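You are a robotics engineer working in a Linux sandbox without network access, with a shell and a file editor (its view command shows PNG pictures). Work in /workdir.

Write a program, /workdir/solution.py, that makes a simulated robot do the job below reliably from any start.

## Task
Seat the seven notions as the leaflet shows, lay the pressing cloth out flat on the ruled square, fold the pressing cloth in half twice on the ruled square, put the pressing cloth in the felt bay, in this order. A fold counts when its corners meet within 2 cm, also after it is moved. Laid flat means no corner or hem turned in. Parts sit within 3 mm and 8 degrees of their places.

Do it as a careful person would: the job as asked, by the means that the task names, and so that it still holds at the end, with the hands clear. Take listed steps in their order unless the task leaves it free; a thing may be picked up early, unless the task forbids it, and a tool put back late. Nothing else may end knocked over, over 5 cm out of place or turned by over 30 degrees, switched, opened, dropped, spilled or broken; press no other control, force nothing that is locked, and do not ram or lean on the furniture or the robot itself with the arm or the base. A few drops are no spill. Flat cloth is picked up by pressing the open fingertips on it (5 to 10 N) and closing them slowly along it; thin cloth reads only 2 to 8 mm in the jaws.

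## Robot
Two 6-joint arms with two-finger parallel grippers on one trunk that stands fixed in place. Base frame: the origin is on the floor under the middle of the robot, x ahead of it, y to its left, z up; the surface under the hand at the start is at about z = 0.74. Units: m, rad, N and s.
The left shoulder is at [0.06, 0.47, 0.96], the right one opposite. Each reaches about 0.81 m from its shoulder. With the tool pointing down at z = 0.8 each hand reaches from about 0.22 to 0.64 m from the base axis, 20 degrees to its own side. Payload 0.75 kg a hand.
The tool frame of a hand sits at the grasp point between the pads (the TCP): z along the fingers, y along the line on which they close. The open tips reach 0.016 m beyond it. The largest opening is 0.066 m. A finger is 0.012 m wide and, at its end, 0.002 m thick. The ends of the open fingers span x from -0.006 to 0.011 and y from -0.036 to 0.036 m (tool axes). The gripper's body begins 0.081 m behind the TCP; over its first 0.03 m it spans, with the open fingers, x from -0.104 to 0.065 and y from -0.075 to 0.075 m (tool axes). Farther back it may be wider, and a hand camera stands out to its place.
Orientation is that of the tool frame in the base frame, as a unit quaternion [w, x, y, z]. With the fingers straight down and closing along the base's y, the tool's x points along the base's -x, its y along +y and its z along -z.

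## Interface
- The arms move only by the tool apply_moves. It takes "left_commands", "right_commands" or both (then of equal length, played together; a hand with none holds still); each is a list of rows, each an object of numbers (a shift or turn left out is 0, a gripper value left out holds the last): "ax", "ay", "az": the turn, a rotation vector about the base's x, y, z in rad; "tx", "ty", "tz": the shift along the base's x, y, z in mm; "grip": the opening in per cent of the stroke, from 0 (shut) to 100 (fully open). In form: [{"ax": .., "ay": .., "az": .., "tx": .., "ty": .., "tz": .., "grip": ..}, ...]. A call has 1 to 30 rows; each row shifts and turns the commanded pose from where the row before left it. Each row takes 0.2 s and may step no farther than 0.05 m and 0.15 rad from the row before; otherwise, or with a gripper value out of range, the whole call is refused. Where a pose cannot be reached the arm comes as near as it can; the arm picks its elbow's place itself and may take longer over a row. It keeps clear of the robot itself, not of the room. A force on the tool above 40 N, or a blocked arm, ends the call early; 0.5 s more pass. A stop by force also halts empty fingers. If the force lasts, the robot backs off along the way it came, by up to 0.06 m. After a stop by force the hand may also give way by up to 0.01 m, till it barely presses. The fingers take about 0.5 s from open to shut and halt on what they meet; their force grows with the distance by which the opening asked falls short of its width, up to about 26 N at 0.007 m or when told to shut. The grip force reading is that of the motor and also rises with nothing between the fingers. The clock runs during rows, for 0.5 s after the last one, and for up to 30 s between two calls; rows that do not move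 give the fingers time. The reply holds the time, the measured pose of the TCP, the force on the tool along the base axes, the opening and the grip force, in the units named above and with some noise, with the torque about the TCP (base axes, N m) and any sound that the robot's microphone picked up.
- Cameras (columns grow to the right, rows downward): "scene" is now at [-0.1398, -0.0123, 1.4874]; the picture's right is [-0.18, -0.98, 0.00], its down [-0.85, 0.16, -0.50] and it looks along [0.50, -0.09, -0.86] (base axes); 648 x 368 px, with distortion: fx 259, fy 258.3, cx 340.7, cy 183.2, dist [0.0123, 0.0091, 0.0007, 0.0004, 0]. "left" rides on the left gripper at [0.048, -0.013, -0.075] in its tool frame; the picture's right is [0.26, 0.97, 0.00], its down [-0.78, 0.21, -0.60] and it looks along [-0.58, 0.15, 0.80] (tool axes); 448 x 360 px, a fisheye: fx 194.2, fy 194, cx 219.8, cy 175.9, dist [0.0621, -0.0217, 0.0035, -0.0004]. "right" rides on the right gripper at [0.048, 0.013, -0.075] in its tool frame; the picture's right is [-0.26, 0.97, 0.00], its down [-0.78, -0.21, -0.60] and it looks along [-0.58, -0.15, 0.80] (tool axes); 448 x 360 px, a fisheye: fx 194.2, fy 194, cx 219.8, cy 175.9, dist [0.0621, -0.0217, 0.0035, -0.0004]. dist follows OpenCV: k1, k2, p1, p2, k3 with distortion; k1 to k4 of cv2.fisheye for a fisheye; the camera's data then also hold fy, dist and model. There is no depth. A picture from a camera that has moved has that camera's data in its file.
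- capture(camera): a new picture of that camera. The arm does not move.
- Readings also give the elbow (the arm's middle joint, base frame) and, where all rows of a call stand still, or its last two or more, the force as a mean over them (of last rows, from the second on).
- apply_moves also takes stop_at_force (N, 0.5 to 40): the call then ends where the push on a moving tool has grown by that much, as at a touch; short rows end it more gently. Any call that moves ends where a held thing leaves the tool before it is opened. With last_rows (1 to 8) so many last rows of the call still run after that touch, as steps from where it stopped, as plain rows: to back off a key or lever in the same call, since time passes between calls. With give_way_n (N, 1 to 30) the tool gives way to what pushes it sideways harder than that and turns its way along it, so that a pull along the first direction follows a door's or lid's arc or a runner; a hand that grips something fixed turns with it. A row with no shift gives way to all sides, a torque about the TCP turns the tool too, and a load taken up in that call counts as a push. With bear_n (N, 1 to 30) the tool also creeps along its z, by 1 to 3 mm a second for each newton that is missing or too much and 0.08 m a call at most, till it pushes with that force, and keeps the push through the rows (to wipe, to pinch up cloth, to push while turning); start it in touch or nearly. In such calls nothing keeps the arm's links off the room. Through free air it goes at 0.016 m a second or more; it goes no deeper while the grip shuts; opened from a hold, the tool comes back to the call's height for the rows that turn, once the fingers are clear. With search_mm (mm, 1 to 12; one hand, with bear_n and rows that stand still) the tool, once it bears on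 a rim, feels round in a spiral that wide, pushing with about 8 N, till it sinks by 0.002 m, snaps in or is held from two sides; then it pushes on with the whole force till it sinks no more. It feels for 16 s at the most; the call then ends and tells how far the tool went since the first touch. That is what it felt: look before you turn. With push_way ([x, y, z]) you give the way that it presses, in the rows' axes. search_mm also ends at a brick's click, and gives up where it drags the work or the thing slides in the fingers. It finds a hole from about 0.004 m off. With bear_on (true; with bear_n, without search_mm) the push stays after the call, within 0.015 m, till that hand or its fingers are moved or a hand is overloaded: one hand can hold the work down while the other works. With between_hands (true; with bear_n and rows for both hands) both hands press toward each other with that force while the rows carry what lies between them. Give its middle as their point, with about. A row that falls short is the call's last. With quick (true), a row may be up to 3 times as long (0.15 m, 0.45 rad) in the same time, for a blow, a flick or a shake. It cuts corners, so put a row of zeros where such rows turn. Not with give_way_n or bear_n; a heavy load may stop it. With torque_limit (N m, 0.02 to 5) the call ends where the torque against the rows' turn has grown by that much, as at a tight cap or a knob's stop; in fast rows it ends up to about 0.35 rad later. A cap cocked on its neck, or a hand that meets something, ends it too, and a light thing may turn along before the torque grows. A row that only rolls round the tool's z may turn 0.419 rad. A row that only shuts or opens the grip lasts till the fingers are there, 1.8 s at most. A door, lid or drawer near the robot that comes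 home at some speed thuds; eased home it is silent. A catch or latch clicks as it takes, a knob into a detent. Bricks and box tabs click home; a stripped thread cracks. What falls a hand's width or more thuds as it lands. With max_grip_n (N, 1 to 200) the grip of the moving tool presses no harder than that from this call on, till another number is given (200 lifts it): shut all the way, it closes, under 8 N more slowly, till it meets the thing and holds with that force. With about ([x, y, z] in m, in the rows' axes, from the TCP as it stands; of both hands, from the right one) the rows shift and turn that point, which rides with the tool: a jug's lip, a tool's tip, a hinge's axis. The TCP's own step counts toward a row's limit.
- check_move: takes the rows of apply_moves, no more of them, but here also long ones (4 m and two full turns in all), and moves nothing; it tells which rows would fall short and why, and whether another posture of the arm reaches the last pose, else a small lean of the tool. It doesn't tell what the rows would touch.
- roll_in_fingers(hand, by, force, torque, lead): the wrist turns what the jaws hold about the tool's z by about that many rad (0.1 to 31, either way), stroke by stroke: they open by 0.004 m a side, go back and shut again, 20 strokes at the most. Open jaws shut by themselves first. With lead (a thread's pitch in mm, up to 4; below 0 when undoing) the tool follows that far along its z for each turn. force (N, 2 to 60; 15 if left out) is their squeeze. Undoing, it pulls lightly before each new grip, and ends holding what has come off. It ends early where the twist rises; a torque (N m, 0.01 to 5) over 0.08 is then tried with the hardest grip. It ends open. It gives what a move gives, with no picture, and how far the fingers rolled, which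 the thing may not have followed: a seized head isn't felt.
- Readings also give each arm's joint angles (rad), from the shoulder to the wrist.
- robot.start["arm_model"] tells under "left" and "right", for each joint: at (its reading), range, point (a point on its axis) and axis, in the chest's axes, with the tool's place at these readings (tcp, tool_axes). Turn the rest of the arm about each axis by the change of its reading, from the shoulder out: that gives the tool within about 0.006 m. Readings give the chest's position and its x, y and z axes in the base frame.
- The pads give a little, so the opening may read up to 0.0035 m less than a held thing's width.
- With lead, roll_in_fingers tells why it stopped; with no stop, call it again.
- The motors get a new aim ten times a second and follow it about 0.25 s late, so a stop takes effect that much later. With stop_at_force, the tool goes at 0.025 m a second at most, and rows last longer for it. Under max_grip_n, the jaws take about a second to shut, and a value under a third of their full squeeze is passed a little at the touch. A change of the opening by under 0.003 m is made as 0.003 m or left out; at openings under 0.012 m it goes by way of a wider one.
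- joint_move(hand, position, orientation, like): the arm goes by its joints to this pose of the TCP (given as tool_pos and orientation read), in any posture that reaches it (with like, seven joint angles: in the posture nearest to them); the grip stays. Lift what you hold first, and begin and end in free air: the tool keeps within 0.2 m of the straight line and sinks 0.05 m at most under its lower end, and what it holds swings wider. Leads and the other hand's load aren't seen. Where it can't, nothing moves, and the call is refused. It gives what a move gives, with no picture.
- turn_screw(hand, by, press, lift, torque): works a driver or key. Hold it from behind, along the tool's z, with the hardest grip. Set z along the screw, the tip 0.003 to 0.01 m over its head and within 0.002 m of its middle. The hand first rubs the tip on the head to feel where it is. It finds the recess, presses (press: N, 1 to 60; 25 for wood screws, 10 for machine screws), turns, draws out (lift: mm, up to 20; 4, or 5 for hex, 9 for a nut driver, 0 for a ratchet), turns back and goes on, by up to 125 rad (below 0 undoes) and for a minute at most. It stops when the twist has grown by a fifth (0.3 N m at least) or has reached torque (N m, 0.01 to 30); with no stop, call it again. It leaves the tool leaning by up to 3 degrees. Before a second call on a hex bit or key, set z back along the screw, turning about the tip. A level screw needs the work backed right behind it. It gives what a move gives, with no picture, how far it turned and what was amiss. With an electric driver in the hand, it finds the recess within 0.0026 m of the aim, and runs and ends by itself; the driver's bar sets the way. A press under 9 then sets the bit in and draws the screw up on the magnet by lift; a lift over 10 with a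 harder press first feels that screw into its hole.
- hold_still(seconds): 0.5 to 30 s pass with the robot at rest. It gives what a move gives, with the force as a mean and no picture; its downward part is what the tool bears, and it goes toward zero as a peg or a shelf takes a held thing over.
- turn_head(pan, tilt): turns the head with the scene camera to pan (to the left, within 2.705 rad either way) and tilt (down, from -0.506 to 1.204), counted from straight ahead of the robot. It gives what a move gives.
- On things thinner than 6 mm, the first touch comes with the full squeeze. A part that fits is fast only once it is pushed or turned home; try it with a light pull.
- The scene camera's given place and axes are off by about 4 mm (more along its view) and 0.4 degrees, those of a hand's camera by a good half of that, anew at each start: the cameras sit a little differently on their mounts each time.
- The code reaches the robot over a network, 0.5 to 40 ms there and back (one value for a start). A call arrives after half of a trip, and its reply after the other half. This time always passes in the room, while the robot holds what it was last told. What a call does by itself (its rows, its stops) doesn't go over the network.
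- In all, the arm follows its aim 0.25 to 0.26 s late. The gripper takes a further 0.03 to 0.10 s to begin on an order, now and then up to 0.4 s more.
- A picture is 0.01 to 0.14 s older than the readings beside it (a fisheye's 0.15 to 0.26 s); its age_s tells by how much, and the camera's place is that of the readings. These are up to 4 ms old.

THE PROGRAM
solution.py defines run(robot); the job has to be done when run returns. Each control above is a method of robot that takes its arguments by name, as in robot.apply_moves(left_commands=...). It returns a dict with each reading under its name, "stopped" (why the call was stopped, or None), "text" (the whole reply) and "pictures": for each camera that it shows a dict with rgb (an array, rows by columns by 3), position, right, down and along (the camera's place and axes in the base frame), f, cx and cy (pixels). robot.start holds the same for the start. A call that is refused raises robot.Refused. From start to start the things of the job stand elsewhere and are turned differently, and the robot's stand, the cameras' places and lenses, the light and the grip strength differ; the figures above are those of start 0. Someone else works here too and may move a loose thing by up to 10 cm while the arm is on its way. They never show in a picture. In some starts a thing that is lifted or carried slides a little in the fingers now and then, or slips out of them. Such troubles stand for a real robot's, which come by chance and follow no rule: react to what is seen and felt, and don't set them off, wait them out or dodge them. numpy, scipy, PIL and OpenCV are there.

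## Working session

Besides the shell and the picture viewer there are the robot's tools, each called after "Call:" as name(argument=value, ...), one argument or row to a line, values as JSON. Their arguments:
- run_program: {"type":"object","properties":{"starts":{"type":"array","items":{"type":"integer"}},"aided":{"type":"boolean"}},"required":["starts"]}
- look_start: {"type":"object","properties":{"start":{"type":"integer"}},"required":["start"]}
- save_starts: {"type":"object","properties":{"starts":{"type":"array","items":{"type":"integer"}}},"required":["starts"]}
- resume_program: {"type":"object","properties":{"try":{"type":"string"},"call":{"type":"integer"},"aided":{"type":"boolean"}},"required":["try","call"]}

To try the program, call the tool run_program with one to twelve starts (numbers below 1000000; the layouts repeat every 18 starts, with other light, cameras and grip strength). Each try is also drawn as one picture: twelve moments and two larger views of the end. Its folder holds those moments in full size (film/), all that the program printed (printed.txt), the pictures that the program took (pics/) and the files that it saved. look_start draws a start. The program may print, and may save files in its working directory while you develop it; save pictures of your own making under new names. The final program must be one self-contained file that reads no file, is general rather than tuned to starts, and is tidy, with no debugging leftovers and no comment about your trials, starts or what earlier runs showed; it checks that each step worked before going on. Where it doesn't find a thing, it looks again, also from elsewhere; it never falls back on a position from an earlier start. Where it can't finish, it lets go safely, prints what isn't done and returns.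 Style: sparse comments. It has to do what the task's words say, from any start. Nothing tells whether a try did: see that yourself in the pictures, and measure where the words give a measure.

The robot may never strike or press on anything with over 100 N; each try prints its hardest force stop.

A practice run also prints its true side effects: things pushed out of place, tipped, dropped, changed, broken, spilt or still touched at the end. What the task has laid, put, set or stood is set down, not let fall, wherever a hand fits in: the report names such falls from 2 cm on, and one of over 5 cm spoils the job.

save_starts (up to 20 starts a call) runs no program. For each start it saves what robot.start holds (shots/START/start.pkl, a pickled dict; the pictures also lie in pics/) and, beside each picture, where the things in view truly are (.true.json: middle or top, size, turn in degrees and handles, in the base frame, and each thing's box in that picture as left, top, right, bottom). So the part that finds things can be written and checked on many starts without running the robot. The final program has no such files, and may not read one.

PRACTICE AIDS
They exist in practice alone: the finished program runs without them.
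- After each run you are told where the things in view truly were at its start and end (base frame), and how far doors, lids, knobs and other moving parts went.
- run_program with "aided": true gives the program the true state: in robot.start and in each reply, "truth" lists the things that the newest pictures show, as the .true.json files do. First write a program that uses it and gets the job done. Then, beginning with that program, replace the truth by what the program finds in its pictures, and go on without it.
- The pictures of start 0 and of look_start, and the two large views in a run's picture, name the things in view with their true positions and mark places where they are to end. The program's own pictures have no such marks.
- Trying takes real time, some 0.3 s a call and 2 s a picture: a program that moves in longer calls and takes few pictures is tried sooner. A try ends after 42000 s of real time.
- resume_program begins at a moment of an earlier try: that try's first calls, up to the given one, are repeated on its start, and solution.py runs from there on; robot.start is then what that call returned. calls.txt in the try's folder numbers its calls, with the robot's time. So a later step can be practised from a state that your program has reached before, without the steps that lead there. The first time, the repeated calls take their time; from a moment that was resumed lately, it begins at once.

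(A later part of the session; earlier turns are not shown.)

Call:
resume_program(
  try="037_start3",
  call=246,
  aided=true,
)

```text
start 3: the program ran to its end; ended at 482 s after 35 calls; force stops 0; side effects: none; picture: runs/038_start3/film.png
truly, at the start (base frame, m): blue cotton reel middle [0.334, 0.115, 0.764], turned -46.0 degrees; red cotton reel middle [0.315, 0.236, 0.764], turned -20.0 degrees; black cotton reel middle [0.345, 0.179, 0.764], turned -22.0 degrees; tailors thimble middle [0.392, 0.263, 0.755], turned -48.0 degrees; round tape measure middle [0.455, 0.065, 0.751], turned -150.0 degrees; little pincushion middle [0.266, 0.125, 0.763], turned 104.0 degrees; chalk pen middle [0.252, 0.062, 0.776], turned -48.0 degrees; pressing cloth middle [0.52, 0.241, 0.756], its own corners [[0.473, 0.346, 0.741], [0.46, 0.2, 0.74], [0.578, 0.187, 0.741], [0.589, 0.336, 0.741]], 30% lying open; ruled square top [0.4, -0.18, 0.74], turned -90.0 degrees; felt bay top [0.475, -0.515, 0.748], turned -90.0 degrees; pink notions tray middle [0.312, 0.165, 0.746], turned -90.0 degrees; leaflet middle [0.701, -0.163, 0.873], turned -93.0 degrees; wooden fitting tray middle [0.41, -0.515, 0.758], turned -90.0 degrees
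truly, at the end (base frame, m): blue cotton reel middle [0.334, 0.115, 0.764], turned -46.0 degrees; red cotton reel middle [0.315, 0.236, 0.764], turned -20.0 degrees; black cotton reel middle [0.345, 0.179, 0.764], turned -22.0 degrees; tailors thimble middle [0.392, 0.263, 0.755], turned -48.0 degrees; round tape measure middle [0.439, 0.031, 0.751], turned 166.0 degrees; little pincushion middle [0.266, 0.125, 0.763], turned 104.0 degrees; chalk pen middle [0.275, 0.069, 0.752], turned -73.0 degrees; pressing cloth middle [0.47, -0.11, 0.745], its own corners [[0.533, -0.19, 0.743], [0.543, -0.177, 0.742], [0.551, -0.181, 0.741], [0.501, -0.149, 0.749]], 27% lying open; ruled square top [0.4, -0.18, 0.74], turned -90.0 degrees; felt bay top [0.475, -0.515, 0.748], turned -90.0 degrees; wooden fitting tray middle [0.41, -0.515, 0.758], turned -90.0 degrees; pink notions tray middle [0.312, 0.165, 0.746], turned -90.0 degrees
gap 0.030666536801582354 [np.float64(0.02258110381871392), np.float64(0.02061513032381196)]
9 pinch left [-140.  140.    4.] yaw -90 lean 32 drift [ 2. -1. 17.] w 0.0024 True
9 pinch right [-140.   31.    4.] yaw 90 lean 32 drift [-1.  1. 19.] w 0.002 True
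True
10 mid [[128, -9, 4], [138, 6, 2], [-143, -5, 31], [-142, 19, 20]] 0.48 0.781 [0.0024, 0.002]
gap 0.03236104697377781
16 mid [[127, -9, 4], [137, 5, 1], [-6, -6, 114], [-7, 18, 103]] 0.29 0.869 [0.0024, 0.002]
gap 0.03236104697377784
18 mid [[127, -9, 4], [137, 5, 1], [60, -6, 66], [60, 19, 54]] 0.26 0.819 [0.0024, 0.002]
gap 0.020649247701780435
20 mid [[133, -10, 3], [144, 3, 2], [115, -5, 21], [112, 19, 10]] 0.24 0.772 [0.0024, 0.002]
22 mid [[133, -10, 3], [143, 3, 2], [135, -2, 30], [102, 31, 9]] 0.25 0.771 [0.0405, 0.0398]
28 folded [101, 31, 9] 0.27
33 folded [151, -1, 1] 0.27
35 laid [[133, -10, 3], [143, 3, 2], [151, -1, 1], [101, 31, 9]] 0.27 0.766 [0.066, 0.066]
== call 35 t 481.7 folded
```

```bash
cd /workdir; python3 hv.py 037,038 held; cp view/a.png view/c.png; ./both.sh 038; python3 - <<'P'
import cv2, numpy as np
a,b=cv2.imread('/workdir/view/a.png'),cv2.imread('/workdir/view/c.png'); b=cv2.resize(b,None,fx=0.9,fy=0.9); w=max(a.shape[1],b.shape[1])
cv2.imwrite('/workdir/view/a.png',np.vstack([cv2.copyMakeBorder(x,0,0,0,w-x.shape[1],0) for x in (a,b)]))
P
```

```text
(no output)
```

View /workdir/view/a.png

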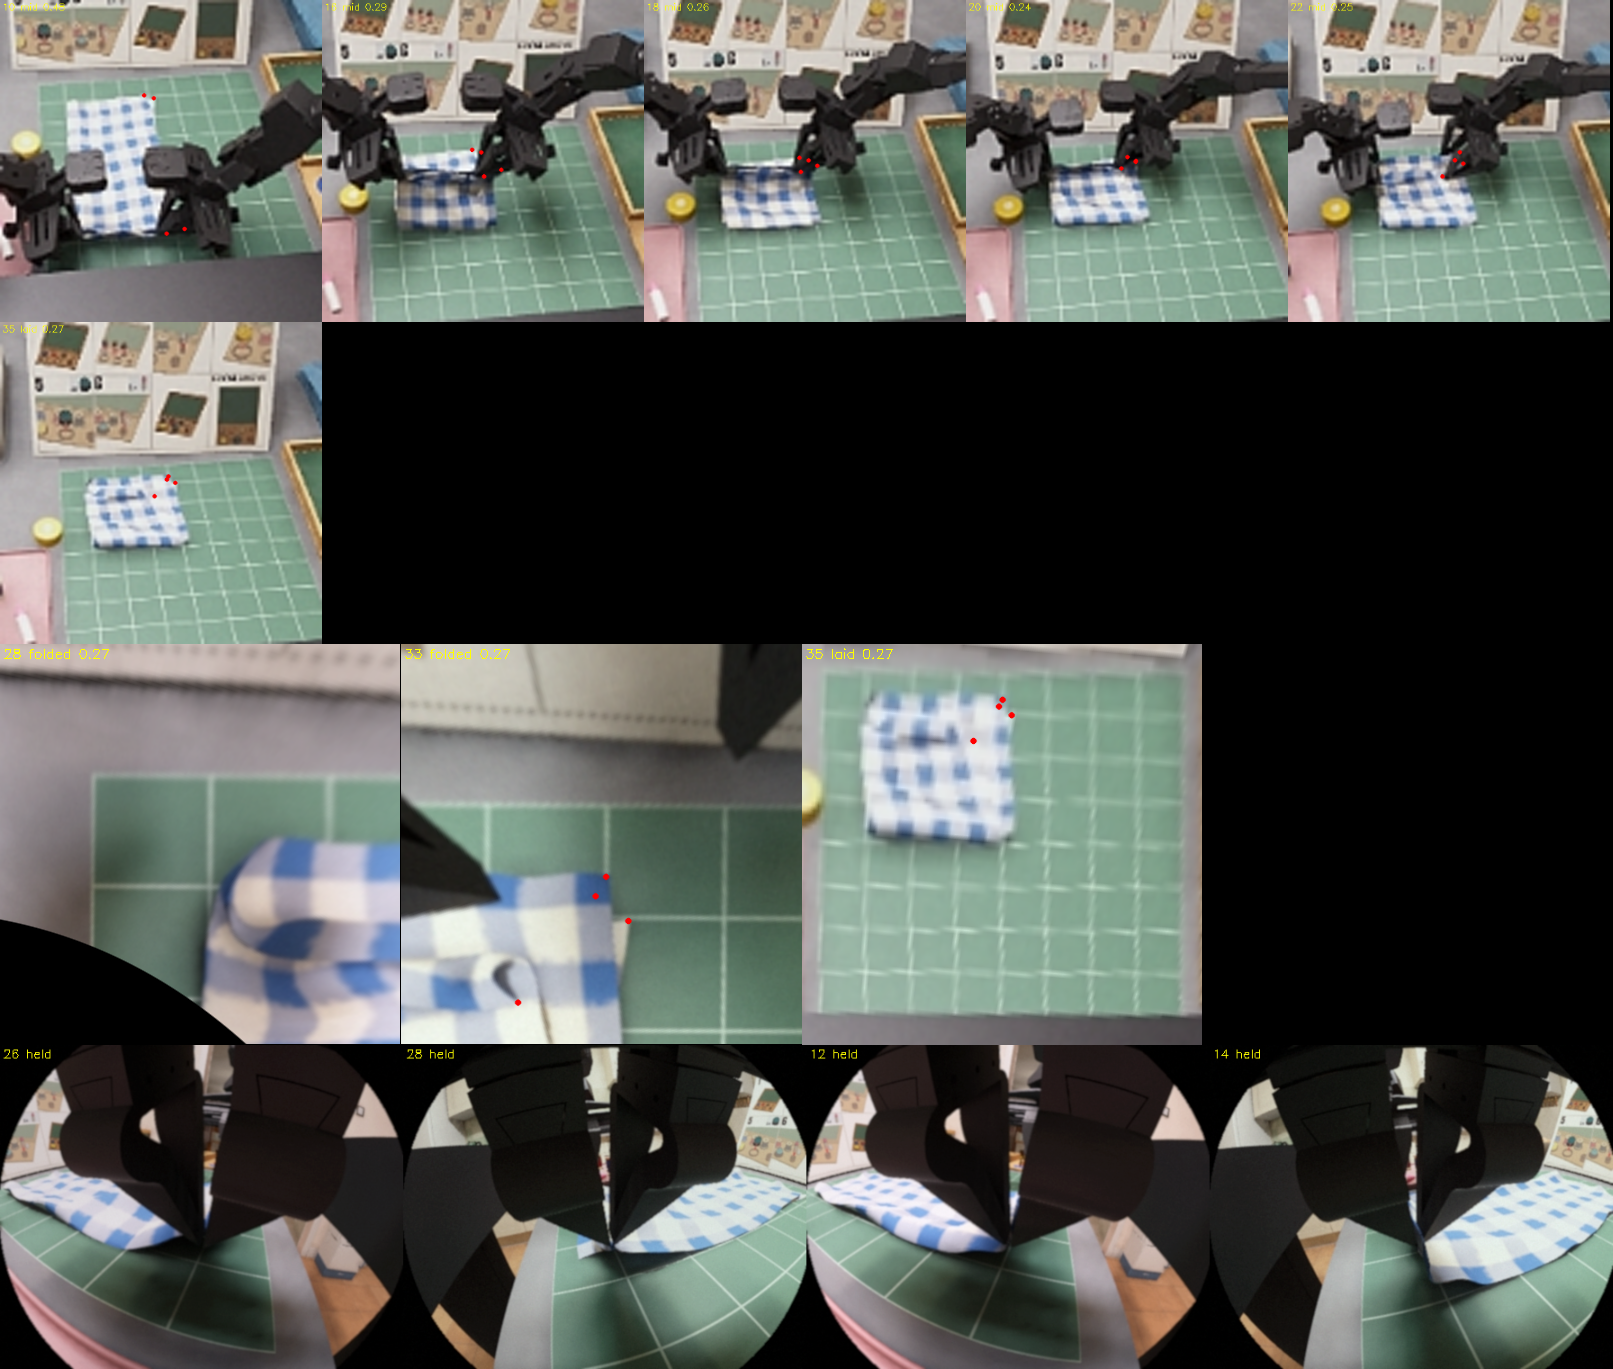

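```bash
cd /workdir; cat > e25.py <<'P'
def apart(poses,width=0.0):
    (a,b)=poses.values()
    return min(clearance(a,width,[Solid(b,*BODY)]),clearance(b,width,[Solid(a,*BODY)]))
def holding(points,yaws):
    for extra in np.arange(0,0.9,0.04):
        poses={}
        for a,p in points.items():
            need=a.lean_to_reach(p+UP*0.012,REACH+0.005)
            lean=np.array([need[0],-a.side*max(-a.side*need[1],extra)]); lean[0]-=np.clip((0.28-p[0])/0.04,0,1)*0.25
            R_=tool_axes(yaws[a],lean); poses[a]=Pose(p-R_@[0,0,TIP],R_)
        if apart(poses)>0.02: break
    return poses
def fold(rig,C,bite=(0.028,0.032),width=0.04,skew=np.pi/4,swing=1.0,drop=0.012):
    L,R=rig.arms; m=rig.mat
    near={L:C[0],R:C[1]}; far={L:C[3],R:C[2]}
    start={a:near[a].p+near[a].inward*(bite[a is R]-width/2) for a in rig.arms}
    yaw={a:-a.side*(np.pi/2+skew) for a in rig.arms}
    for lean in np.arange(0,0.9,0.03):
        poses={a:touching(start[a],yaw[a],lean) for a in rig.arms}
        if apart(poses,width)>0.015: break
    print('lean',lean,'gap',apart(poses,width),[clearance(p,0.04,[PLATFORM]) for p in poses.values()])
    hover(rig,poses); print(pinch(rig,poses,width)); DEV('mid')
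    for a in rig.arms: keep('held',rig.look(a))
    T=own(rig); shift=at_height((T[0]+T[1])/2,TABLE)-at_height(far[R].p,TABLE)
    end={a:far[a].p+shift+0.014*far[a].inward for a in rig.arms}
    def at(t,z):
        return holding({a:at_height(start[a]+(end[a]-start[a])*t,TABLE+z) for a in rig.arms},{a:yaw[a]+a.side*2*skew*t*swing for a in rig.arms})
    for st in ([(0.15,0.055),(0.3,0.09),(0.45,0.115),(0.55,0.115)],[(0.7,0.085),(0.8,0.06)],[(1,0.022),(1,drop)]):
        P=[at(*s) for s in st]
        rig.move({a:[p[a] for p in P] for a in rig.arms},0.012); DEV('mid')
    print([(1e3*m.local(a.pose([0,0,TIP]))).round() for a in rig.arms],[np.degrees(yaw_and_lean(a.pose.R)[1]).round() for a in rig.arms])
    rig.let_go(rig.arms,0.03); DEV('mid'); lift(rig,L,R); rig.park(R)
    closeup(rig,L,far[L].p,'folded'); rig.park(L); closeup(rig,R,far[R].p,'folded')
    rig.park(L,R); DEV('laid'); mark(rig,'folded')
def body(robot):
    rig,L,R=resume(robot); m=rig.mat
    C=survey(rig).sheet(); fold(rig,C)
P
./x.sh e25.py 037
```

```text
(no output)
```

Call:
resume_program(
  try="037_start3",
  call=246,
  aided=true,
)

```text
start 3: the program ran to its end; ended at 480 s after 37 calls; force stops 0; side effects: none; picture: runs/039_start3/film.png
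truly, at the start (base frame, m): blue cotton reel middle [0.334, 0.115, 0.764], turned -46.0 degrees; red cotton reel middle [0.315, 0.236, 0.764], turned -20.0 degrees; black cotton reel middle [0.345, 0.179, 0.764], turned -22.0 degrees; tailors thimble middle [0.392, 0.263, 0.755], turned -48.0 degrees; round tape measure middle [0.455, 0.065, 0.751], turned -150.0 degrees; little pincushion middle [0.266, 0.125, 0.763], turned 104.0 degrees; chalk pen middle [0.252, 0.062, 0.776], turned -48.0 degrees; pressing cloth middle [0.52, 0.241, 0.756], its own corners [[0.473, 0.346, 0.741], [0.46, 0.2, 0.74], [0.578, 0.187, 0.741], [0.589, 0.336, 0.741]], 30% lying open; ruled square top [0.4, -0.18, 0.74], turned -90.0 degrees; felt bay top [0.475, -0.515, 0.748], turned -90.0 degrees; pink notions tray middle [0.312, 0.165, 0.746], turned -90.0 degrees; leaflet middle [0.701, -0.163, 0.873], turned -93.0 degrees; wooden fitting tray middle [0.41, -0.515, 0.758], turned -90.0 degrees
truly, at the end (base frame, m): blue cotton reel middle [0.334, 0.115, 0.764], turned -46.0 degrees; red cotton reel middle [0.315, 0.236, 0.764], turned -20.0 degrees; black cotton reel middle [0.345, 0.179, 0.764], turned -22.0 degrees; tailors thimble middle [0.392, 0.263, 0.755], turned -48.0 degrees; round tape measure middle [0.439, 0.031, 0.751], turned 166.0 degrees; little pincushion middle [0.266, 0.125, 0.763], turned 104.0 degrees; chalk pen middle [0.252, 0.062, 0.776], turned -51.0 degrees; pressing cloth middle [0.459, -0.095, 0.746], its own corners [[0.534, -0.176, 0.743], [0.541, -0.164, 0.741], [0.546, -0.163, 0.749], [0.385, -0.033, 0.746]], 28% lying open; ruled square top [0.4, -0.18, 0.74], turned -90.0 degrees; felt bay top [0.475, -0.515, 0.748], turned -90.0 degrees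; wooden fitting tray middle [0.41, -0.515, 0.758], turned -90.0 degrees; pink notions tray middle [0.312, 0.165, 0.746], turned -90.0 degrees
lean 0.78 gap 0.018884634631002668 [np.float64(0.058812896064132154), np.float64(0.06154901419672144)]
12 pinch left [-146.  147.    5.] yaw -135 lean 45 drift [ 1. -6. 23.] w 0.0014 True
12 pinch right [-141.   11.    5.] yaw 135 lean 45 drift [-2.  4. 21.] w 0.0014 True
True
13 mid [[134, 5, 4], [140, 19, 2], [-142, 14, 35], [-164, 34, 1]] 0.5 0.775 [0.0014, 0.0014]
19 mid [[132, 4, 4], [139, 18, 2], [-2, 24, 121], [-75, 144, 1]] 0.32 0.863 [0.0014, 0.0014]
21 mid [[132, 4, 4], [139, 18, 2], [74, 22, 65], [-52, 143, 1]] 0.3 0.806 [0.0014, 0.0014]
23 mid [[135, 5, 3], [142, 18, 2], [134, 22, 18], [-14, 146, 2]] 0.26 0.769 [0.0014, 0.0014]
[array([117., 145.,  15.]), array([128.,  21.,   9.])] [array([ 21., -25.]), array([-0., 25.])]
25 mid [[134, 4, 2], [141, 17, 1], [142, 15, 9], [-15, 146, 2]] 0.26 0.768 [0.0306, 0.0303]
31 folded [146, 17, 9] 0.28
35 folded [146, 17, 9] 0.28
37 laid [[134, 4, 3], [141, 16, 1], [146, 17, 9], [-15, 147, 6]] 0.28 0.768 [0.0656, 0.066]
== call 37 t 480.5 folded
```

```bash
cd /workdir; ./both.sh 039
```

```text
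(no output)
```

View /workdir/view/a.png

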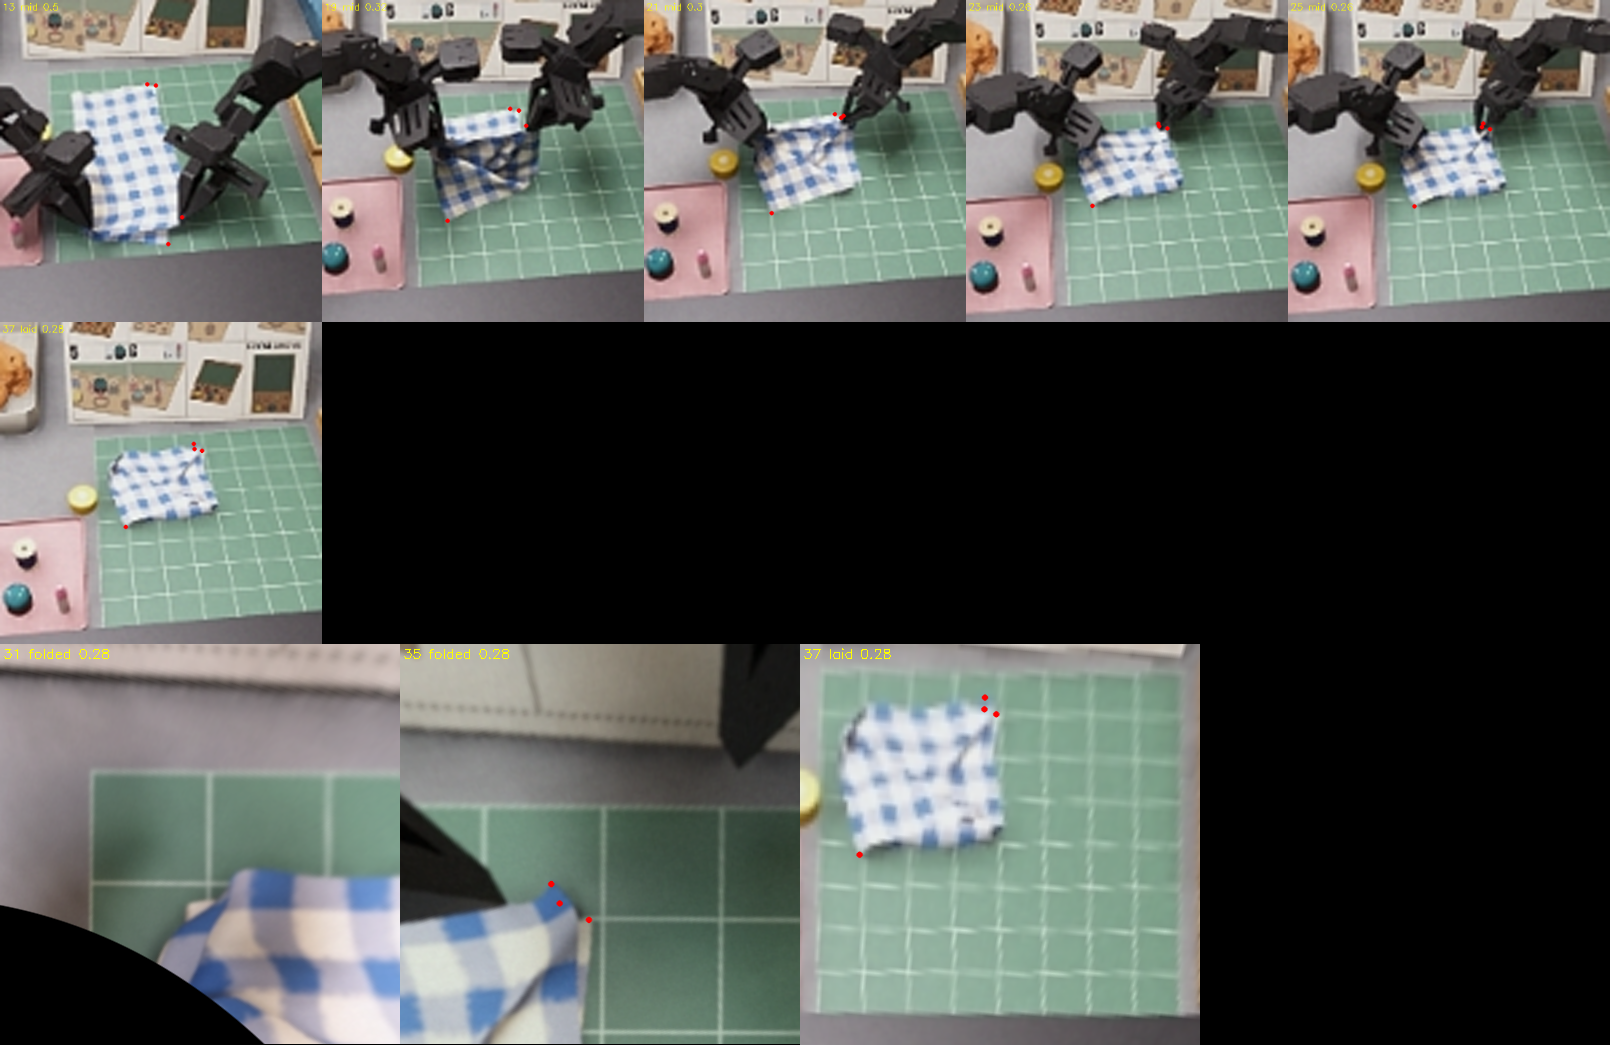

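```bash
cd /workdir; python3 - <<'P'
s=open('e25.py').read()
s=s[:s.index('def fold')]+'''def fold(rig,C,width=0.04,drop=0.014):
    L,R=rig.arms; m=rig.mat
    near={L:C[0],R:C[1]}; far={L:C[3],R:C[2]}
    start={L:C[0].p+0.012*C[0].hems[0]+0.012*C[0].hems[1],R:C[1].p+0.012*C[1].hems[0]+0.027*C[1].hems[1]}
    yaw={L:0.0,R:np.pi/2}
    pose=touching(start[L],yaw[L],-0.1); hover(rig,{L:pose}); pinch(rig,{L:pose},width,0.008)
    R_=tool_axes(0,[-0.2,-0.55]); rig.move({L:Pose(start[L]+[0,-0.012,0.012]-R_@[0,0,TIP],R_)},0.012); DEV('mid')
    start[L]=start[L]+[0,-0.012,0]
    pose=touching(start[R],yaw[R],0.5); print(apart({L:L.pose,R:pose},width))
    rig.go(R,[pose.shifted([0,-0.05,0.1]),pose.shifted([0,-0.01,0.03])],width=width); pinch(rig,{R:pose},width); DEV('mid')
    T=own(rig); end={R:at_height((T[0]+T[1])/2,TABLE)+[-0.018,0.02,0]}; end[L]=end[R]+start[L]-start[R]
    def at(t,z):
        return holding({a:at_height(start[a]+(end[a]-start[a])*t,TABLE+z) for a in rig.arms},yaw)
    for st in ([(0.15,0.055),(0.3,0.09),(0.45,0.115),(0.55,0.115)],[(0.7,0.085),(0.8,0.06)],[(1,0.022),(1,drop)]):
        P=[at(*s) for s in st]
        rig.move({a:[p[a] for p in P] for a in rig.arms},0.012); DEV('mid')
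    print([(1e3*m.local(a.pose([0,0,TIP]))).round() for a in rig.arms],[np.degrees(yaw_and_lean(a.pose.R)[1]).round() for a in rig.arms])
    rig.let_go(rig.arms,0.03); DEV('mid'); lift(rig,L,R); rig.park(R)
    closeup(rig,L,far[L].p,'folded'); rig.park(L); closeup(rig,R,far[R].p,'folded')
    rig.park(L,R); DEV('laid'); mark(rig,'folded')
'''+s[s.index('def body'):]
open('e26.py','w').write(s)
P
./x.sh e26.py 037
```

```text
(no output)
```

Call:
resume_program(
  try="037_start3",
  call=246,
  aided=true,
)

```text
start 3: the program ran to its end; ended at 495 s after 43 calls; force stops 0; side effects: none; picture: runs/040_start3/film.png
truly, at the start (base frame, m): blue cotton reel middle [0.334, 0.115, 0.764], turned -46.0 degrees; red cotton reel middle [0.315, 0.236, 0.764], turned -20.0 degrees; black cotton reel middle [0.345, 0.179, 0.764], turned -22.0 degrees; tailors thimble middle [0.392, 0.263, 0.755], turned -48.0 degrees; round tape measure middle [0.455, 0.065, 0.751], turned -150.0 degrees; little pincushion middle [0.266, 0.125, 0.763], turned 104.0 degrees; chalk pen middle [0.252, 0.062, 0.776], turned -48.0 degrees; pressing cloth middle [0.52, 0.241, 0.756], its own corners [[0.473, 0.346, 0.741], [0.46, 0.2, 0.74], [0.578, 0.187, 0.741], [0.589, 0.336, 0.741]], 30% lying open; ruled square top [0.4, -0.18, 0.74], turned -90.0 degrees; felt bay top [0.475, -0.515, 0.748], turned -90.0 degrees; pink notions tray middle [0.312, 0.165, 0.746], turned -90.0 degrees; leaflet middle [0.701, -0.163, 0.873], turned -93.0 degrees; wooden fitting tray middle [0.41, -0.515, 0.758], turned -90.0 degrees
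truly, at the end (base frame, m): blue cotton reel middle [0.334, 0.115, 0.764], turned -46.0 degrees; red cotton reel middle [0.315, 0.236, 0.764], turned -20.0 degrees; black cotton reel middle [0.345, 0.179, 0.764], turned -22.0 degrees; tailors thimble middle [0.392, 0.263, 0.755], turned -48.0 degrees; round tape measure middle [0.439, 0.031, 0.751], turned 166.0 degrees; little pincushion middle [0.266, 0.125, 0.763], turned 104.0 degrees; chalk pen middle [0.252, 0.062, 0.776], turned -48.0 degrees; pressing cloth middle [0.478, -0.097, 0.746], its own corners [[0.544, -0.178, 0.742], [0.544, -0.173, 0.743], [0.522, -0.154, 0.769], [0.419, -0.056, 0.762]], 24% lying open; ruled square top [0.4, -0.18, 0.74], turned -90.0 degrees; felt bay top [0.475, -0.515, 0.748], turned -90.0 degrees; wooden fitting tray middle [0.41, -0.515, 0.758], turned -90.0 degrees; pink notions tray middle [0.312, 0.165, 0.746], turned -90.0 degrees
12 pinch left [-138.  141.    1.] yaw 0 lean 6 drift [-2.  2.  6.] w 0.0024 True
14 mid [[144, 1, 4], [152, 15, 2], [-141, 11, 17], [-148, 16, 1]] 0.51 0.765 [0.0024, 0.0]
0.03938053908574892
   [call 19 stop] stopped in row 6 (right hand): the held thing left the tool; the commanded pose is now the measured one []
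21 pinch right [-138.   30.    4.] yaw 90 lean 29 drift [ 3. -2. 19.] w 0.0017 True
22 mid [[139, -3, 4], [138, 5, 3], [-133, 30, 36], [-154, 23, 1]] 0.48 0.776 [0.0024, 0.0017]
24 mid [[139, -3, 3], [138, 5, 3], [5, 31, 125], [-39, 114, 1]] 0.28 0.865 [0.0024, 0.0017]
26 mid [[139, -3, 3], [138, 4, 3], [69, 27, 67], [-23, 108, 11]] 0.25 0.807 [0.0024, 0.0017]
28 mid [[139, -6, 3], [139, -1, 4], [122, 25, 22], [24, 120, 21]] 0.23 0.766 [0.0024, 0.0017]
[array([119., 121.,   9.]), array([121.,  21.,   9.])] [array([ 25., -28.]), array([-0., 23.])]
30 mid [[141, -4, 2], [141, 1, 3], [119, 21, 27], [25, 126, 21]] 0.23 0.767 [0.0296, 0.0306]
36 folded [122, 26, 29] 0.24
41 folded [144, 2, 2] 0.24
43 laid [[144, 2, 2], [144, 7, 3], [122, 26, 29], [19, 124, 22]] 0.24 0.777 [0.066, 0.0656]
== call 43 t 495.3 folded
```

```bash
cd /workdir; ./both.sh 040 1:6
```

```text
(no output)
```

View /workdir/view/a.png

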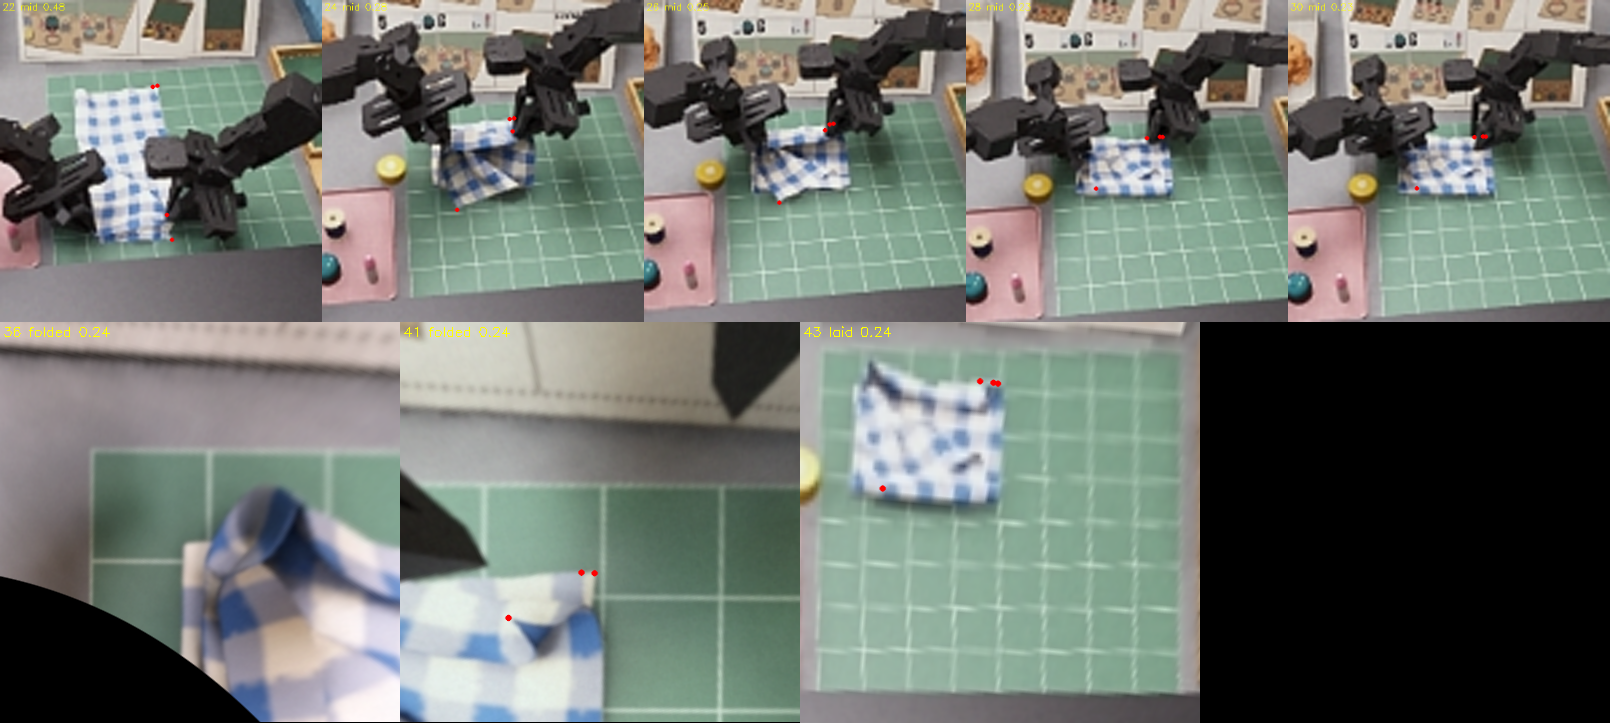

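```bash
cd /workdir; python3 - <<'P'
s=open('e25.py').read()
s=s[:s.index('def fold')].replace("def holding(points,yaws):","def holding(points,yaws,pitch=0.0):").replace("lean=np.array([need[0],","lean=np.array([max(need[0],pitch),")+'''def fold(rig,C,width=0.044,side=(0.012,0.026),way=-1,x0=0.07,close=False):
    L,R=rig.arms; m=rig.mat
    mid={L:(C[0].p+C[3].p)/2,R:(C[1].p+C[2].p)/2}; across=unit(mid[L]-mid[R])
    start={a:mid[a]-a.side*across*side[a is R] for a in rig.arms}
    yaw={a:bearing(-a.side*across) for a in rig.arms}
    for lean in np.arange(0,0.9,0.03):
        poses={a:touching(start[a],yaw[a],lean) for a in rig.arms}
        if apart(poses,width)>0.015 and all(a.reaches(poses[a]) for a in rig.arms): break
    hover(rig,poses); print(pinch(rig,poses,width)); DEV('mid')
    def at(x,z,pitch=0):
        return holding({a:at_height(start[a]+[x,0,0],TABLE+z) for a in rig.arms},yaw,pitch)
    for st in ([(0.2*x0,0.06),(x0,0.175)],[(x0+way*0.03,0.135),(x0+way*0.08,0.085)],[(x0+way*0.15,0.035,0.2),(x0+way*0.18,0.015,0.3),(x0+way*0.19,0.008,0.3)]):
        P=[at(*s) for s in st]
        rig.move({a:[p[a] for p in P] for a in rig.arms},0.012); rig.pause(); DEV('mid')
    rig.let_go(rig.arms,0.03); DEV('mid'); lift(rig,L,R)
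    rig.park(L,R); DEV('laid'); mark(rig,'folded')
'''+s[s.index('def body'):]
open('e27.py','w').write(s)
open('e28.py','w').write(s.replace("fold(rig,C)","fold(rig,C,side=(0.012,0.012),x0=0.06)"))
P
./x.sh e27.py 037
```

```text
(no output)
```

Call:
resume_program(
  try="037_start3",
  call=246,
  aided=true,
)

```text
start 3: the program ran to its end; ended at 463 s after 27 calls; force stops 0; side effects: none; picture: runs/041_start3/film.png
truly, at the start (base frame, m): blue cotton reel middle [0.334, 0.115, 0.764], turned -46.0 degrees; red cotton reel middle [0.315, 0.236, 0.764], turned -20.0 degrees; black cotton reel middle [0.345, 0.179, 0.764], turned -22.0 degrees; tailors thimble middle [0.392, 0.263, 0.755], turned -48.0 degrees; round tape measure middle [0.455, 0.065, 0.751], turned -150.0 degrees; little pincushion middle [0.266, 0.125, 0.763], turned 104.0 degrees; chalk pen middle [0.252, 0.062, 0.776], turned -48.0 degrees; pressing cloth middle [0.52, 0.241, 0.756], its own corners [[0.473, 0.346, 0.741], [0.46, 0.2, 0.74], [0.578, 0.187, 0.741], [0.589, 0.336, 0.741]], 30% lying open; ruled square top [0.4, -0.18, 0.74], turned -90.0 degrees; felt bay top [0.475, -0.515, 0.748], turned -90.0 degrees; pink notions tray middle [0.312, 0.165, 0.746], turned -90.0 degrees; leaflet middle [0.701, -0.163, 0.873], turned -93.0 degrees; wooden fitting tray middle [0.41, -0.515, 0.758], turned -90.0 degrees
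truly, at the end (base frame, m): blue cotton reel middle [0.334, 0.115, 0.764], turned -46.0 degrees; red cotton reel middle [0.315, 0.236, 0.764], turned -20.0 degrees; black cotton reel middle [0.345, 0.179, 0.764], turned -22.0 degrees; tailors thimble middle [0.392, 0.263, 0.755], turned -48.0 degrees; round tape measure middle [0.439, 0.031, 0.751], turned 166.0 degrees; little pincushion middle [0.266, 0.125, 0.763], turned 104.0 degrees; chalk pen middle [0.252, 0.062, 0.776], turned -48.0 degrees; pressing cloth middle [0.34, -0.104, 0.752], its own corners [[0.42, -0.19, 0.742], [0.433, -0.169, 0.741], [0.39, -0.16, 0.741], [0.421, -0.104, 0.744]], 26% lying open; ruled square top [0.4, -0.18, 0.74], turned -90.0 degrees; felt bay top [0.475, -0.515, 0.748], turned -90.0 degrees; wooden fitting tray middle [0.41, -0.515, 0.758], turned -90.0 degrees; pink notions tray middle [0.312, 0.165, 0.746], turned -90.0 degrees
12 pinch left [  1. 137.   4.] yaw -87 lean 29 drift [-3. -1. 15.] w 0.002 True
12 pinch right [ 7. 29.  4.] yaw 93 lean 29 drift [ 1.  1. 21.] w 0.002 True
True
13 mid [[122, -15, 4], [126, 1, 2], [-107, -7, 14], [-131, 14, 1]] 0.45 0.775 [0.002, 0.002]
16 mid [[90, -19, 49], [96, -3, 47], [54, 12, 62], [70, 46, 26]] 0.11 0.929 [0.002, 0.002]
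19 mid [[61, -12, 3], [56, 1, 1], [0, 25, 1], [49, 61, 1]] 0.18 0.846 [0.002, 0.002]
   [call 20 stop] None ['right hand out of reach, approached as far as the arm can: row 12 (row 12: joint 6 at its end (1 is at the shoulder); short by 0.011 m and 0.035 rad)']
22 mid [[24, -8, 4], [34, 10, 1], [-10, 22, 1], [21, 76, 6]] 0.25 0.781 [0.002, 0.002]
24 mid [[20, -10, 2], [34, 10, 1], [-10, 20, 1], [21, 76, 4]] 0.26 0.779 [0.0303, 0.0299]
27 laid [[20, -10, 2], [33, 11, 1], [-10, 20, 1], [21, 76, 4]] 0.26 0.779 [0.0303, 0.0299]
== call 27 t 462.8 folded
```

```bash
cd /workdir; ./x.sh e28.py 033
```

```text
(no output)
```

Call:
resume_program(
  try="033_start3",
  call=197,
  aided=true,
)

```text
start 3: the program ran to its end; ended at 376 s after 27 calls; force stops 0; side effects: none; picture: runs/042_start3/film.png
truly, at the start (base frame, m): blue cotton reel middle [0.334, 0.115, 0.764], turned -46.0 degrees; red cotton reel middle [0.315, 0.236, 0.764], turned -20.0 degrees; black cotton reel middle [0.345, 0.179, 0.764], turned -22.0 degrees; tailors thimble middle [0.392, 0.263, 0.755], turned -48.0 degrees; round tape measure middle [0.455, 0.065, 0.751], turned -150.0 degrees; little pincushion middle [0.266, 0.125, 0.763], turned 104.0 degrees; chalk pen middle [0.252, 0.062, 0.776], turned -48.0 degrees; pressing cloth middle [0.52, 0.241, 0.756], its own corners [[0.473, 0.346, 0.741], [0.46, 0.2, 0.74], [0.578, 0.187, 0.741], [0.589, 0.336, 0.741]], 30% lying open; ruled square top [0.4, -0.18, 0.74], turned -90.0 degrees; felt bay top [0.475, -0.515, 0.748], turned -90.0 degrees; pink notions tray middle [0.312, 0.165, 0.746], turned -90.0 degrees; leaflet middle [0.701, -0.163, 0.873], turned -93.0 degrees; wooden fitting tray middle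 [0.41, -0.515, 0.758], turned -90.0 degrees
truly, at the end (base frame, m): blue cotton reel middle [0.334, 0.115, 0.764], turned -46.0 degrees; red cotton reel middle [0.315, 0.236, 0.764], turned -20.0 degrees; black cotton reel middle [0.345, 0.179, 0.764], turned -22.0 degrees; tailors thimble middle [0.392, 0.263, 0.755], turned -48.0 degrees; round tape measure middle [0.439, 0.031, 0.751], turned 166.0 degrees; little pincushion middle [0.266, 0.125, 0.763], turned 104.0 degrees; chalk pen middle [0.252, 0.062, 0.776], turned -48.0 degrees; pressing cloth middle [0.371, -0.24, 0.747], its own corners [[0.546, -0.155, 0.747], [0.28, -0.171, 0.756], [0.391, -0.329, 0.743], [0.358, -0.372, 0.741]], 54% lying open; ruled square top [0.4, -0.18, 0.74], turned -90.0 degrees; felt bay top [0.475, -0.515, 0.748], turned -90.0 degrees; wooden fitting tray middle [0.41, -0.515, 0.758], turned -90.0 degrees; pink notions tray middle [0.312, 0.165, 0.746], turned -90.0 degrees
12 pinch left [ -4. 142.   2.] yaw -92 lean 9 drift [ 1.  1. 17.] w 0.0 False
12 pinch right [ -14. -123.    2.] yaw 88 lean 9 drift [ 2.  0. 21.] w 0.0017 False
False
13 mid [[157, 137, 5], [-122, 160, 19], [-144, -133, 1], [114, -160, 1]] 0.92 0.776 [0.0, 0.0017]
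16 mid [[163, 74, 3], [-113, 6, 20], [35, -161, 40], [31, -163, 43]] 0.5 0.929 [0.0, 0.0017]
19 mid [[162, 73, 3], [-112, 5, 21], [35, -117, 1], [1, -166, 1]] 0.51 0.843 [0.0, 0.0017]
   [call 20 stop] None ["left hand out of reach, approached as far as the arm can: row 14 (row 14: the arm would meet the robot's body; short by 0.009 m and 0.0 rad)", "right hand out of reach, approached as far as the arm can: row 14 (row 14: the arm would meet the robot's body; short by 0.009 m and 0.017 rad)"]
22 mid [[145, 25, 7], [-120, 9, 16], [-10, -149, 4], [-41, -191, 1]] 0.53 0.778 [0.0, 0.0017]
24 mid [[146, 25, 7], [-120, 9, 17], [-9, -149, 3], [-42, -192, 1]] 0.53 0.769 [0.0299, 0.0296]
27 laid [[146, 25, 7], [-120, 9, 16], [-9, -149, 3], [-42, -192, 1]] 0.54 0.769 [0.0299, 0.0296]
== call 27 t 376.4 folded
```

```bash
cd /workdir; python3 zs.py 041,042 : 6; python3 -c "
import cv2; a=cv2.imread('view/a.png'); cv2.imwrite('view/a.png',cv2.resize(a,None,fx=0.7,fy=0.7))"
```

```text
(no output)
```

View /workdir/view/a.png

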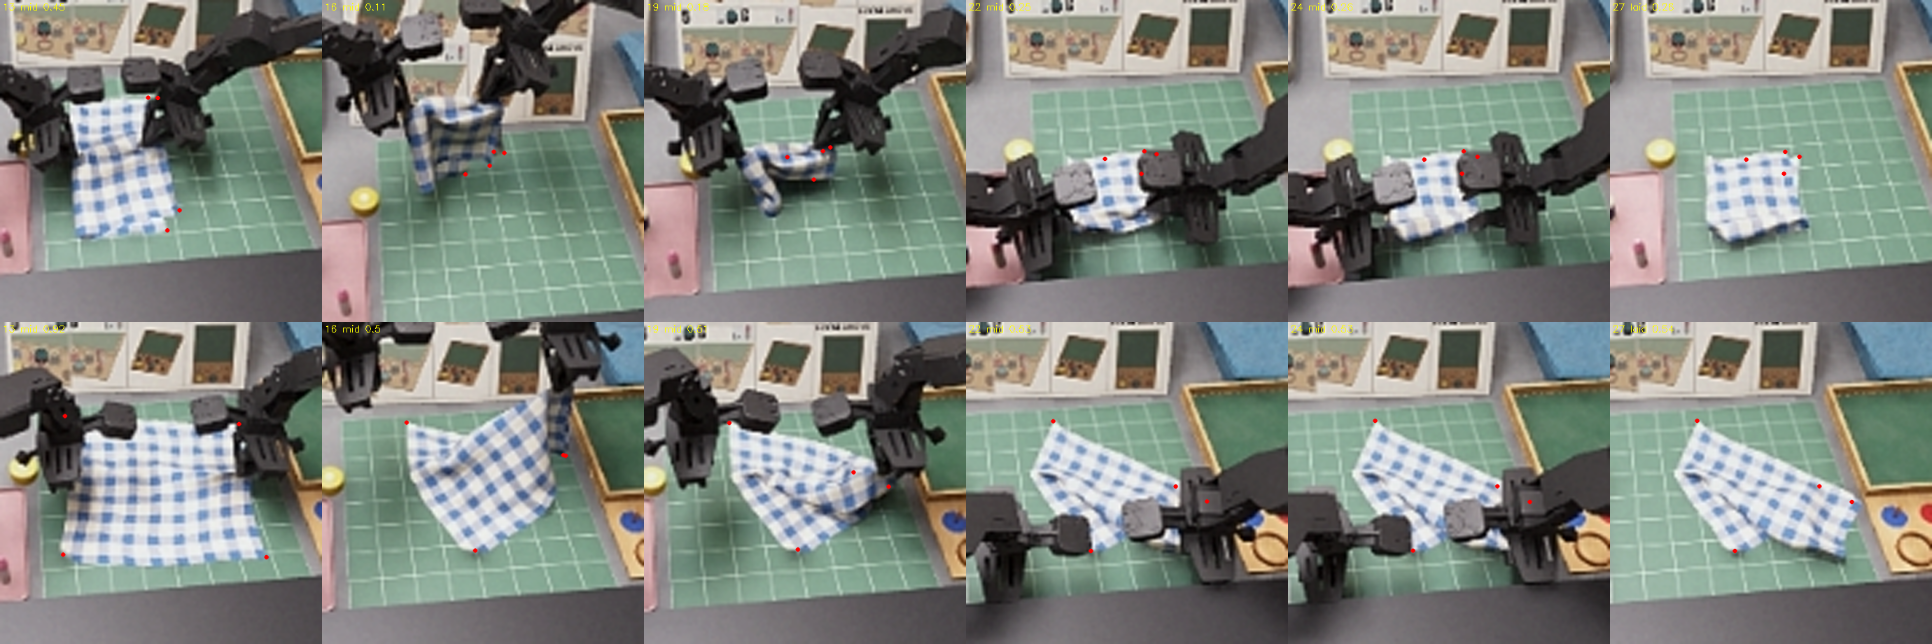

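```bash
cd /workdir; cat > t_hand.py <<'P'
from dev import *
ims=[]
for s in (0,3,5,7):
    S0=shot(s); v=View(S0['pictures']['scene'])
    for n in ('left','right'):
        a=Arm(n,S0); P=a.reading; c=v.project(P([0,0,-0.09])).astype(int); r=62; o=np.maximum(c-r,0); S=3.6
        im=big(np.clip(255*(v.rgb[o[1]:o[1]+2*r,o[0]:o[0]+2*r]/255)**0.5,0,255),S)
        for (lo,hi),col in ((([-0.04,-0.075,-0.15],[0.04,0.075,-0.081]),(255,0,0)),(([-0.107,-0.04,-0.15],[0.065,0.04,-0.081]),(0,255,0))):
            C=lattice(*zip(lo,hi))
            for i,j in itertools.combinations(range(8),2):
                if (C[i]!=C[j]).sum()==1: cv2.line(im,*[tuple(((v.project(P(C[k]))-o+0.5)*S).astype(int)) for k in (i,j)],col,1)
        ims.append(im)
show('a',montage(ims,4,1.0))
P
python3 t_hand.py
```

```text
(no output)
```

View /workdir/view/a.png

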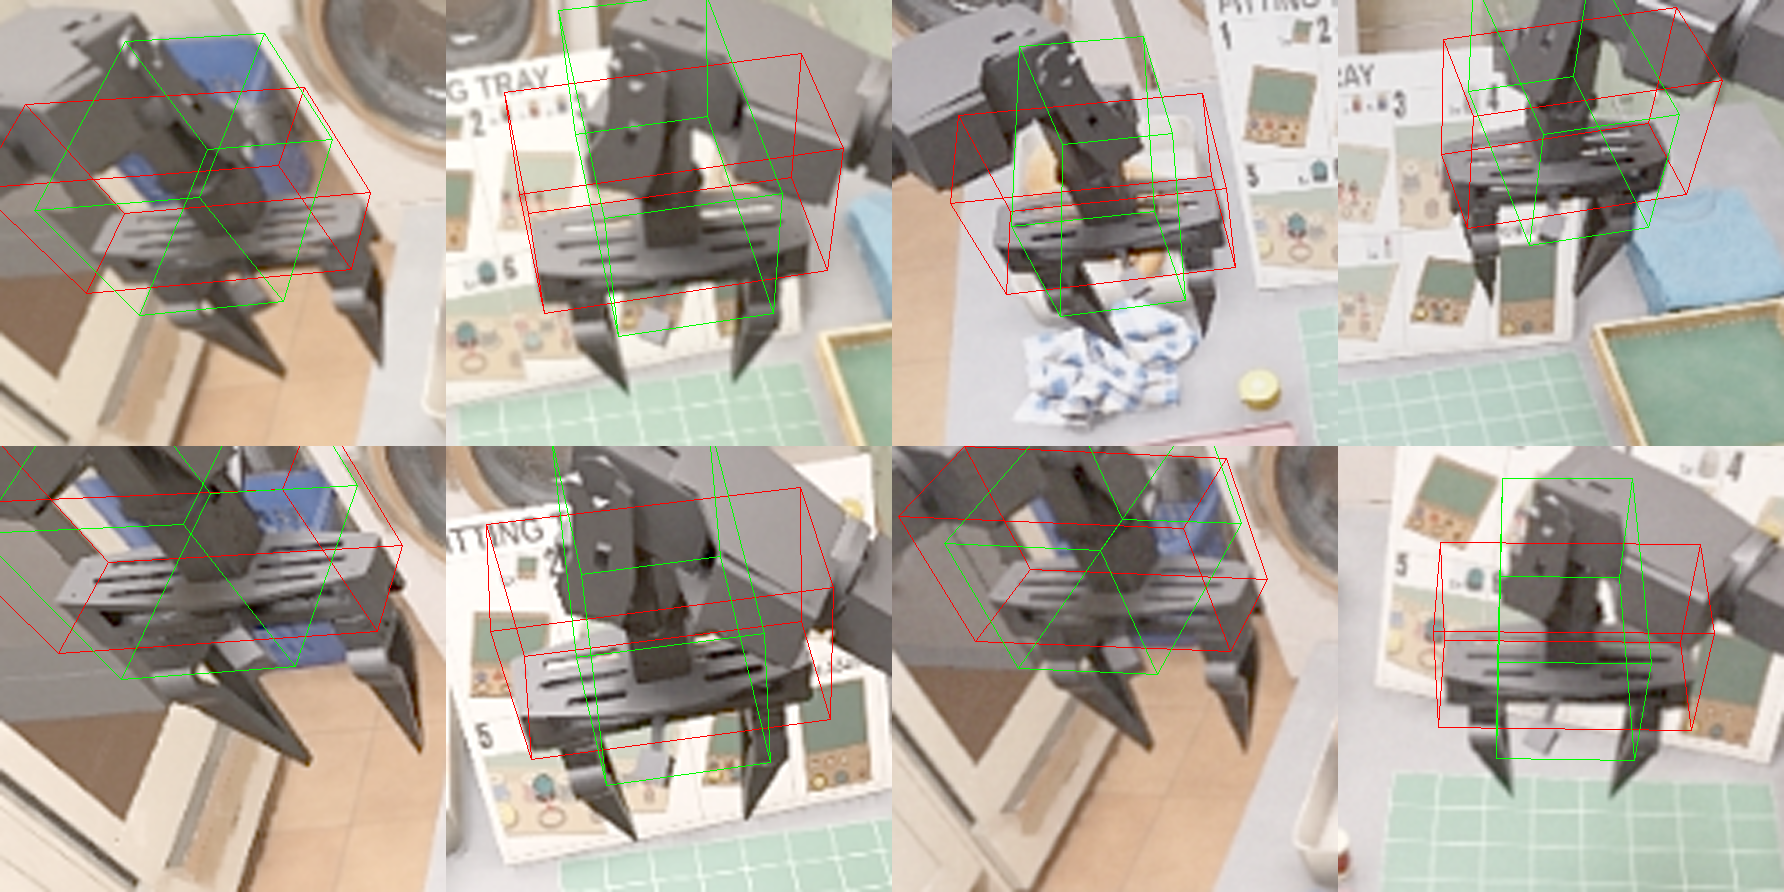

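```bash
cd /workdir; cat > t_lim.py <<'P'
from dev import *
S0=shot(3)
for n in ('left','right'):
    a=Arm(n,S0); print(n,np.degrees(a.limits).round().tolist(),np.degrees(a.q).round())
    for p in ([0.26,-0.12+0.05*a.side,0.756],[0.53,-0.12+0.05*a.side,0.756]):
        q=a.q
        P=a.over(p); 
        for t in np.linspace(0,1,20): q=a.solve(a.between(a.pose,P,t),q)
        print(' ',p,round(np.degrees(a.outward(p))),np.degrees(q).round())
P
python3 t_lim.py; grep -h "mid\|laid\|pinch" runs/033*/printed.txt | cut -c1-150
```

```text
left [[-175.0, 175.0], [-104.0, 70.0], [2.0, 178.0], [-175.0, 175.0], [-105.0, 126.0], [-175.0, 175.0]] [52. 19. 75.  0. 87. 52.]
  [0.26, -0.06999999999999999, 0.756] -70 [70. 61. 48.  0. 70. -0.]
  [0.53, -0.06999999999999999, 0.756] -49 [49. 67. 48. -0. 18. -0.]
right [[-175.0, 175.0], [-104.0, 70.0], [2.0, 178.0], [-175.0, 175.0], [-105.0, 126.0], [-175.0, 175.0]] [41.  7. 83.  0. 91. 40.]
  [0.26, -0.16999999999999998, 0.756] 56 [ 56.  27. 117.   0.  36.  -0.]
  [0.53, -0.16999999999999998, 0.756] 33 [33. 57. 56.  0. 67. -0.]
24 mid [[145, 147, 6], [-145, 168, 0], [-165, -123, 1], [132, -150, 1]] 0.97 0.746 [0.0129, 0.0]
34 laid [[145, 147, 6], [-138, 160, 19], [-165, -123, 1], [132, -150, 1]] 0.96 0.759 [0.0656, 0.0]
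41 pinch left [-135.  155.    1.] yaw -92 lean 0 drift [ 2.  2. 14.] w 0.0014 True
41 pinch right [-150. -108.    1.] yaw 86 lean 0 drift [ 3.  0. 23.] w 0.0017 True
42 mid [[144, 138, 5], [-133, 166, 27], [-148, -122, 22], [110, -158, 1]] 0.94 0.777 [0.0014, 0.0017]
48 mid [[144, 138, 5], [-2, 149, 119], [-6, -138, 106], [110, -158, 1]] 0.55 0.861 [0.0014, 0.0017]
50 mid [[144, 138, 5], [64, 149, 68], [58, -145, 51], [110, -158, 1]] 0.51 0.814 [0.0014, 0.0017]
52 mid [[145, 137, 6], [114, 145, 17], [111, -151, 3], [119, -160, 1]] 0.48 0.769 [0.0014, 0.0017]
54 mid [[137, 140, 3], [118, 146, 2], [130, -149, 17], [119, -160, 1]] 0.51 0.759 [0.0401, 0.0398]
66 laid [[140, 139, 3], [124, 148, 1], [130, -149, 17], [119, -160, 1]] 0.51 0.759 [0.066, 0.066]
```

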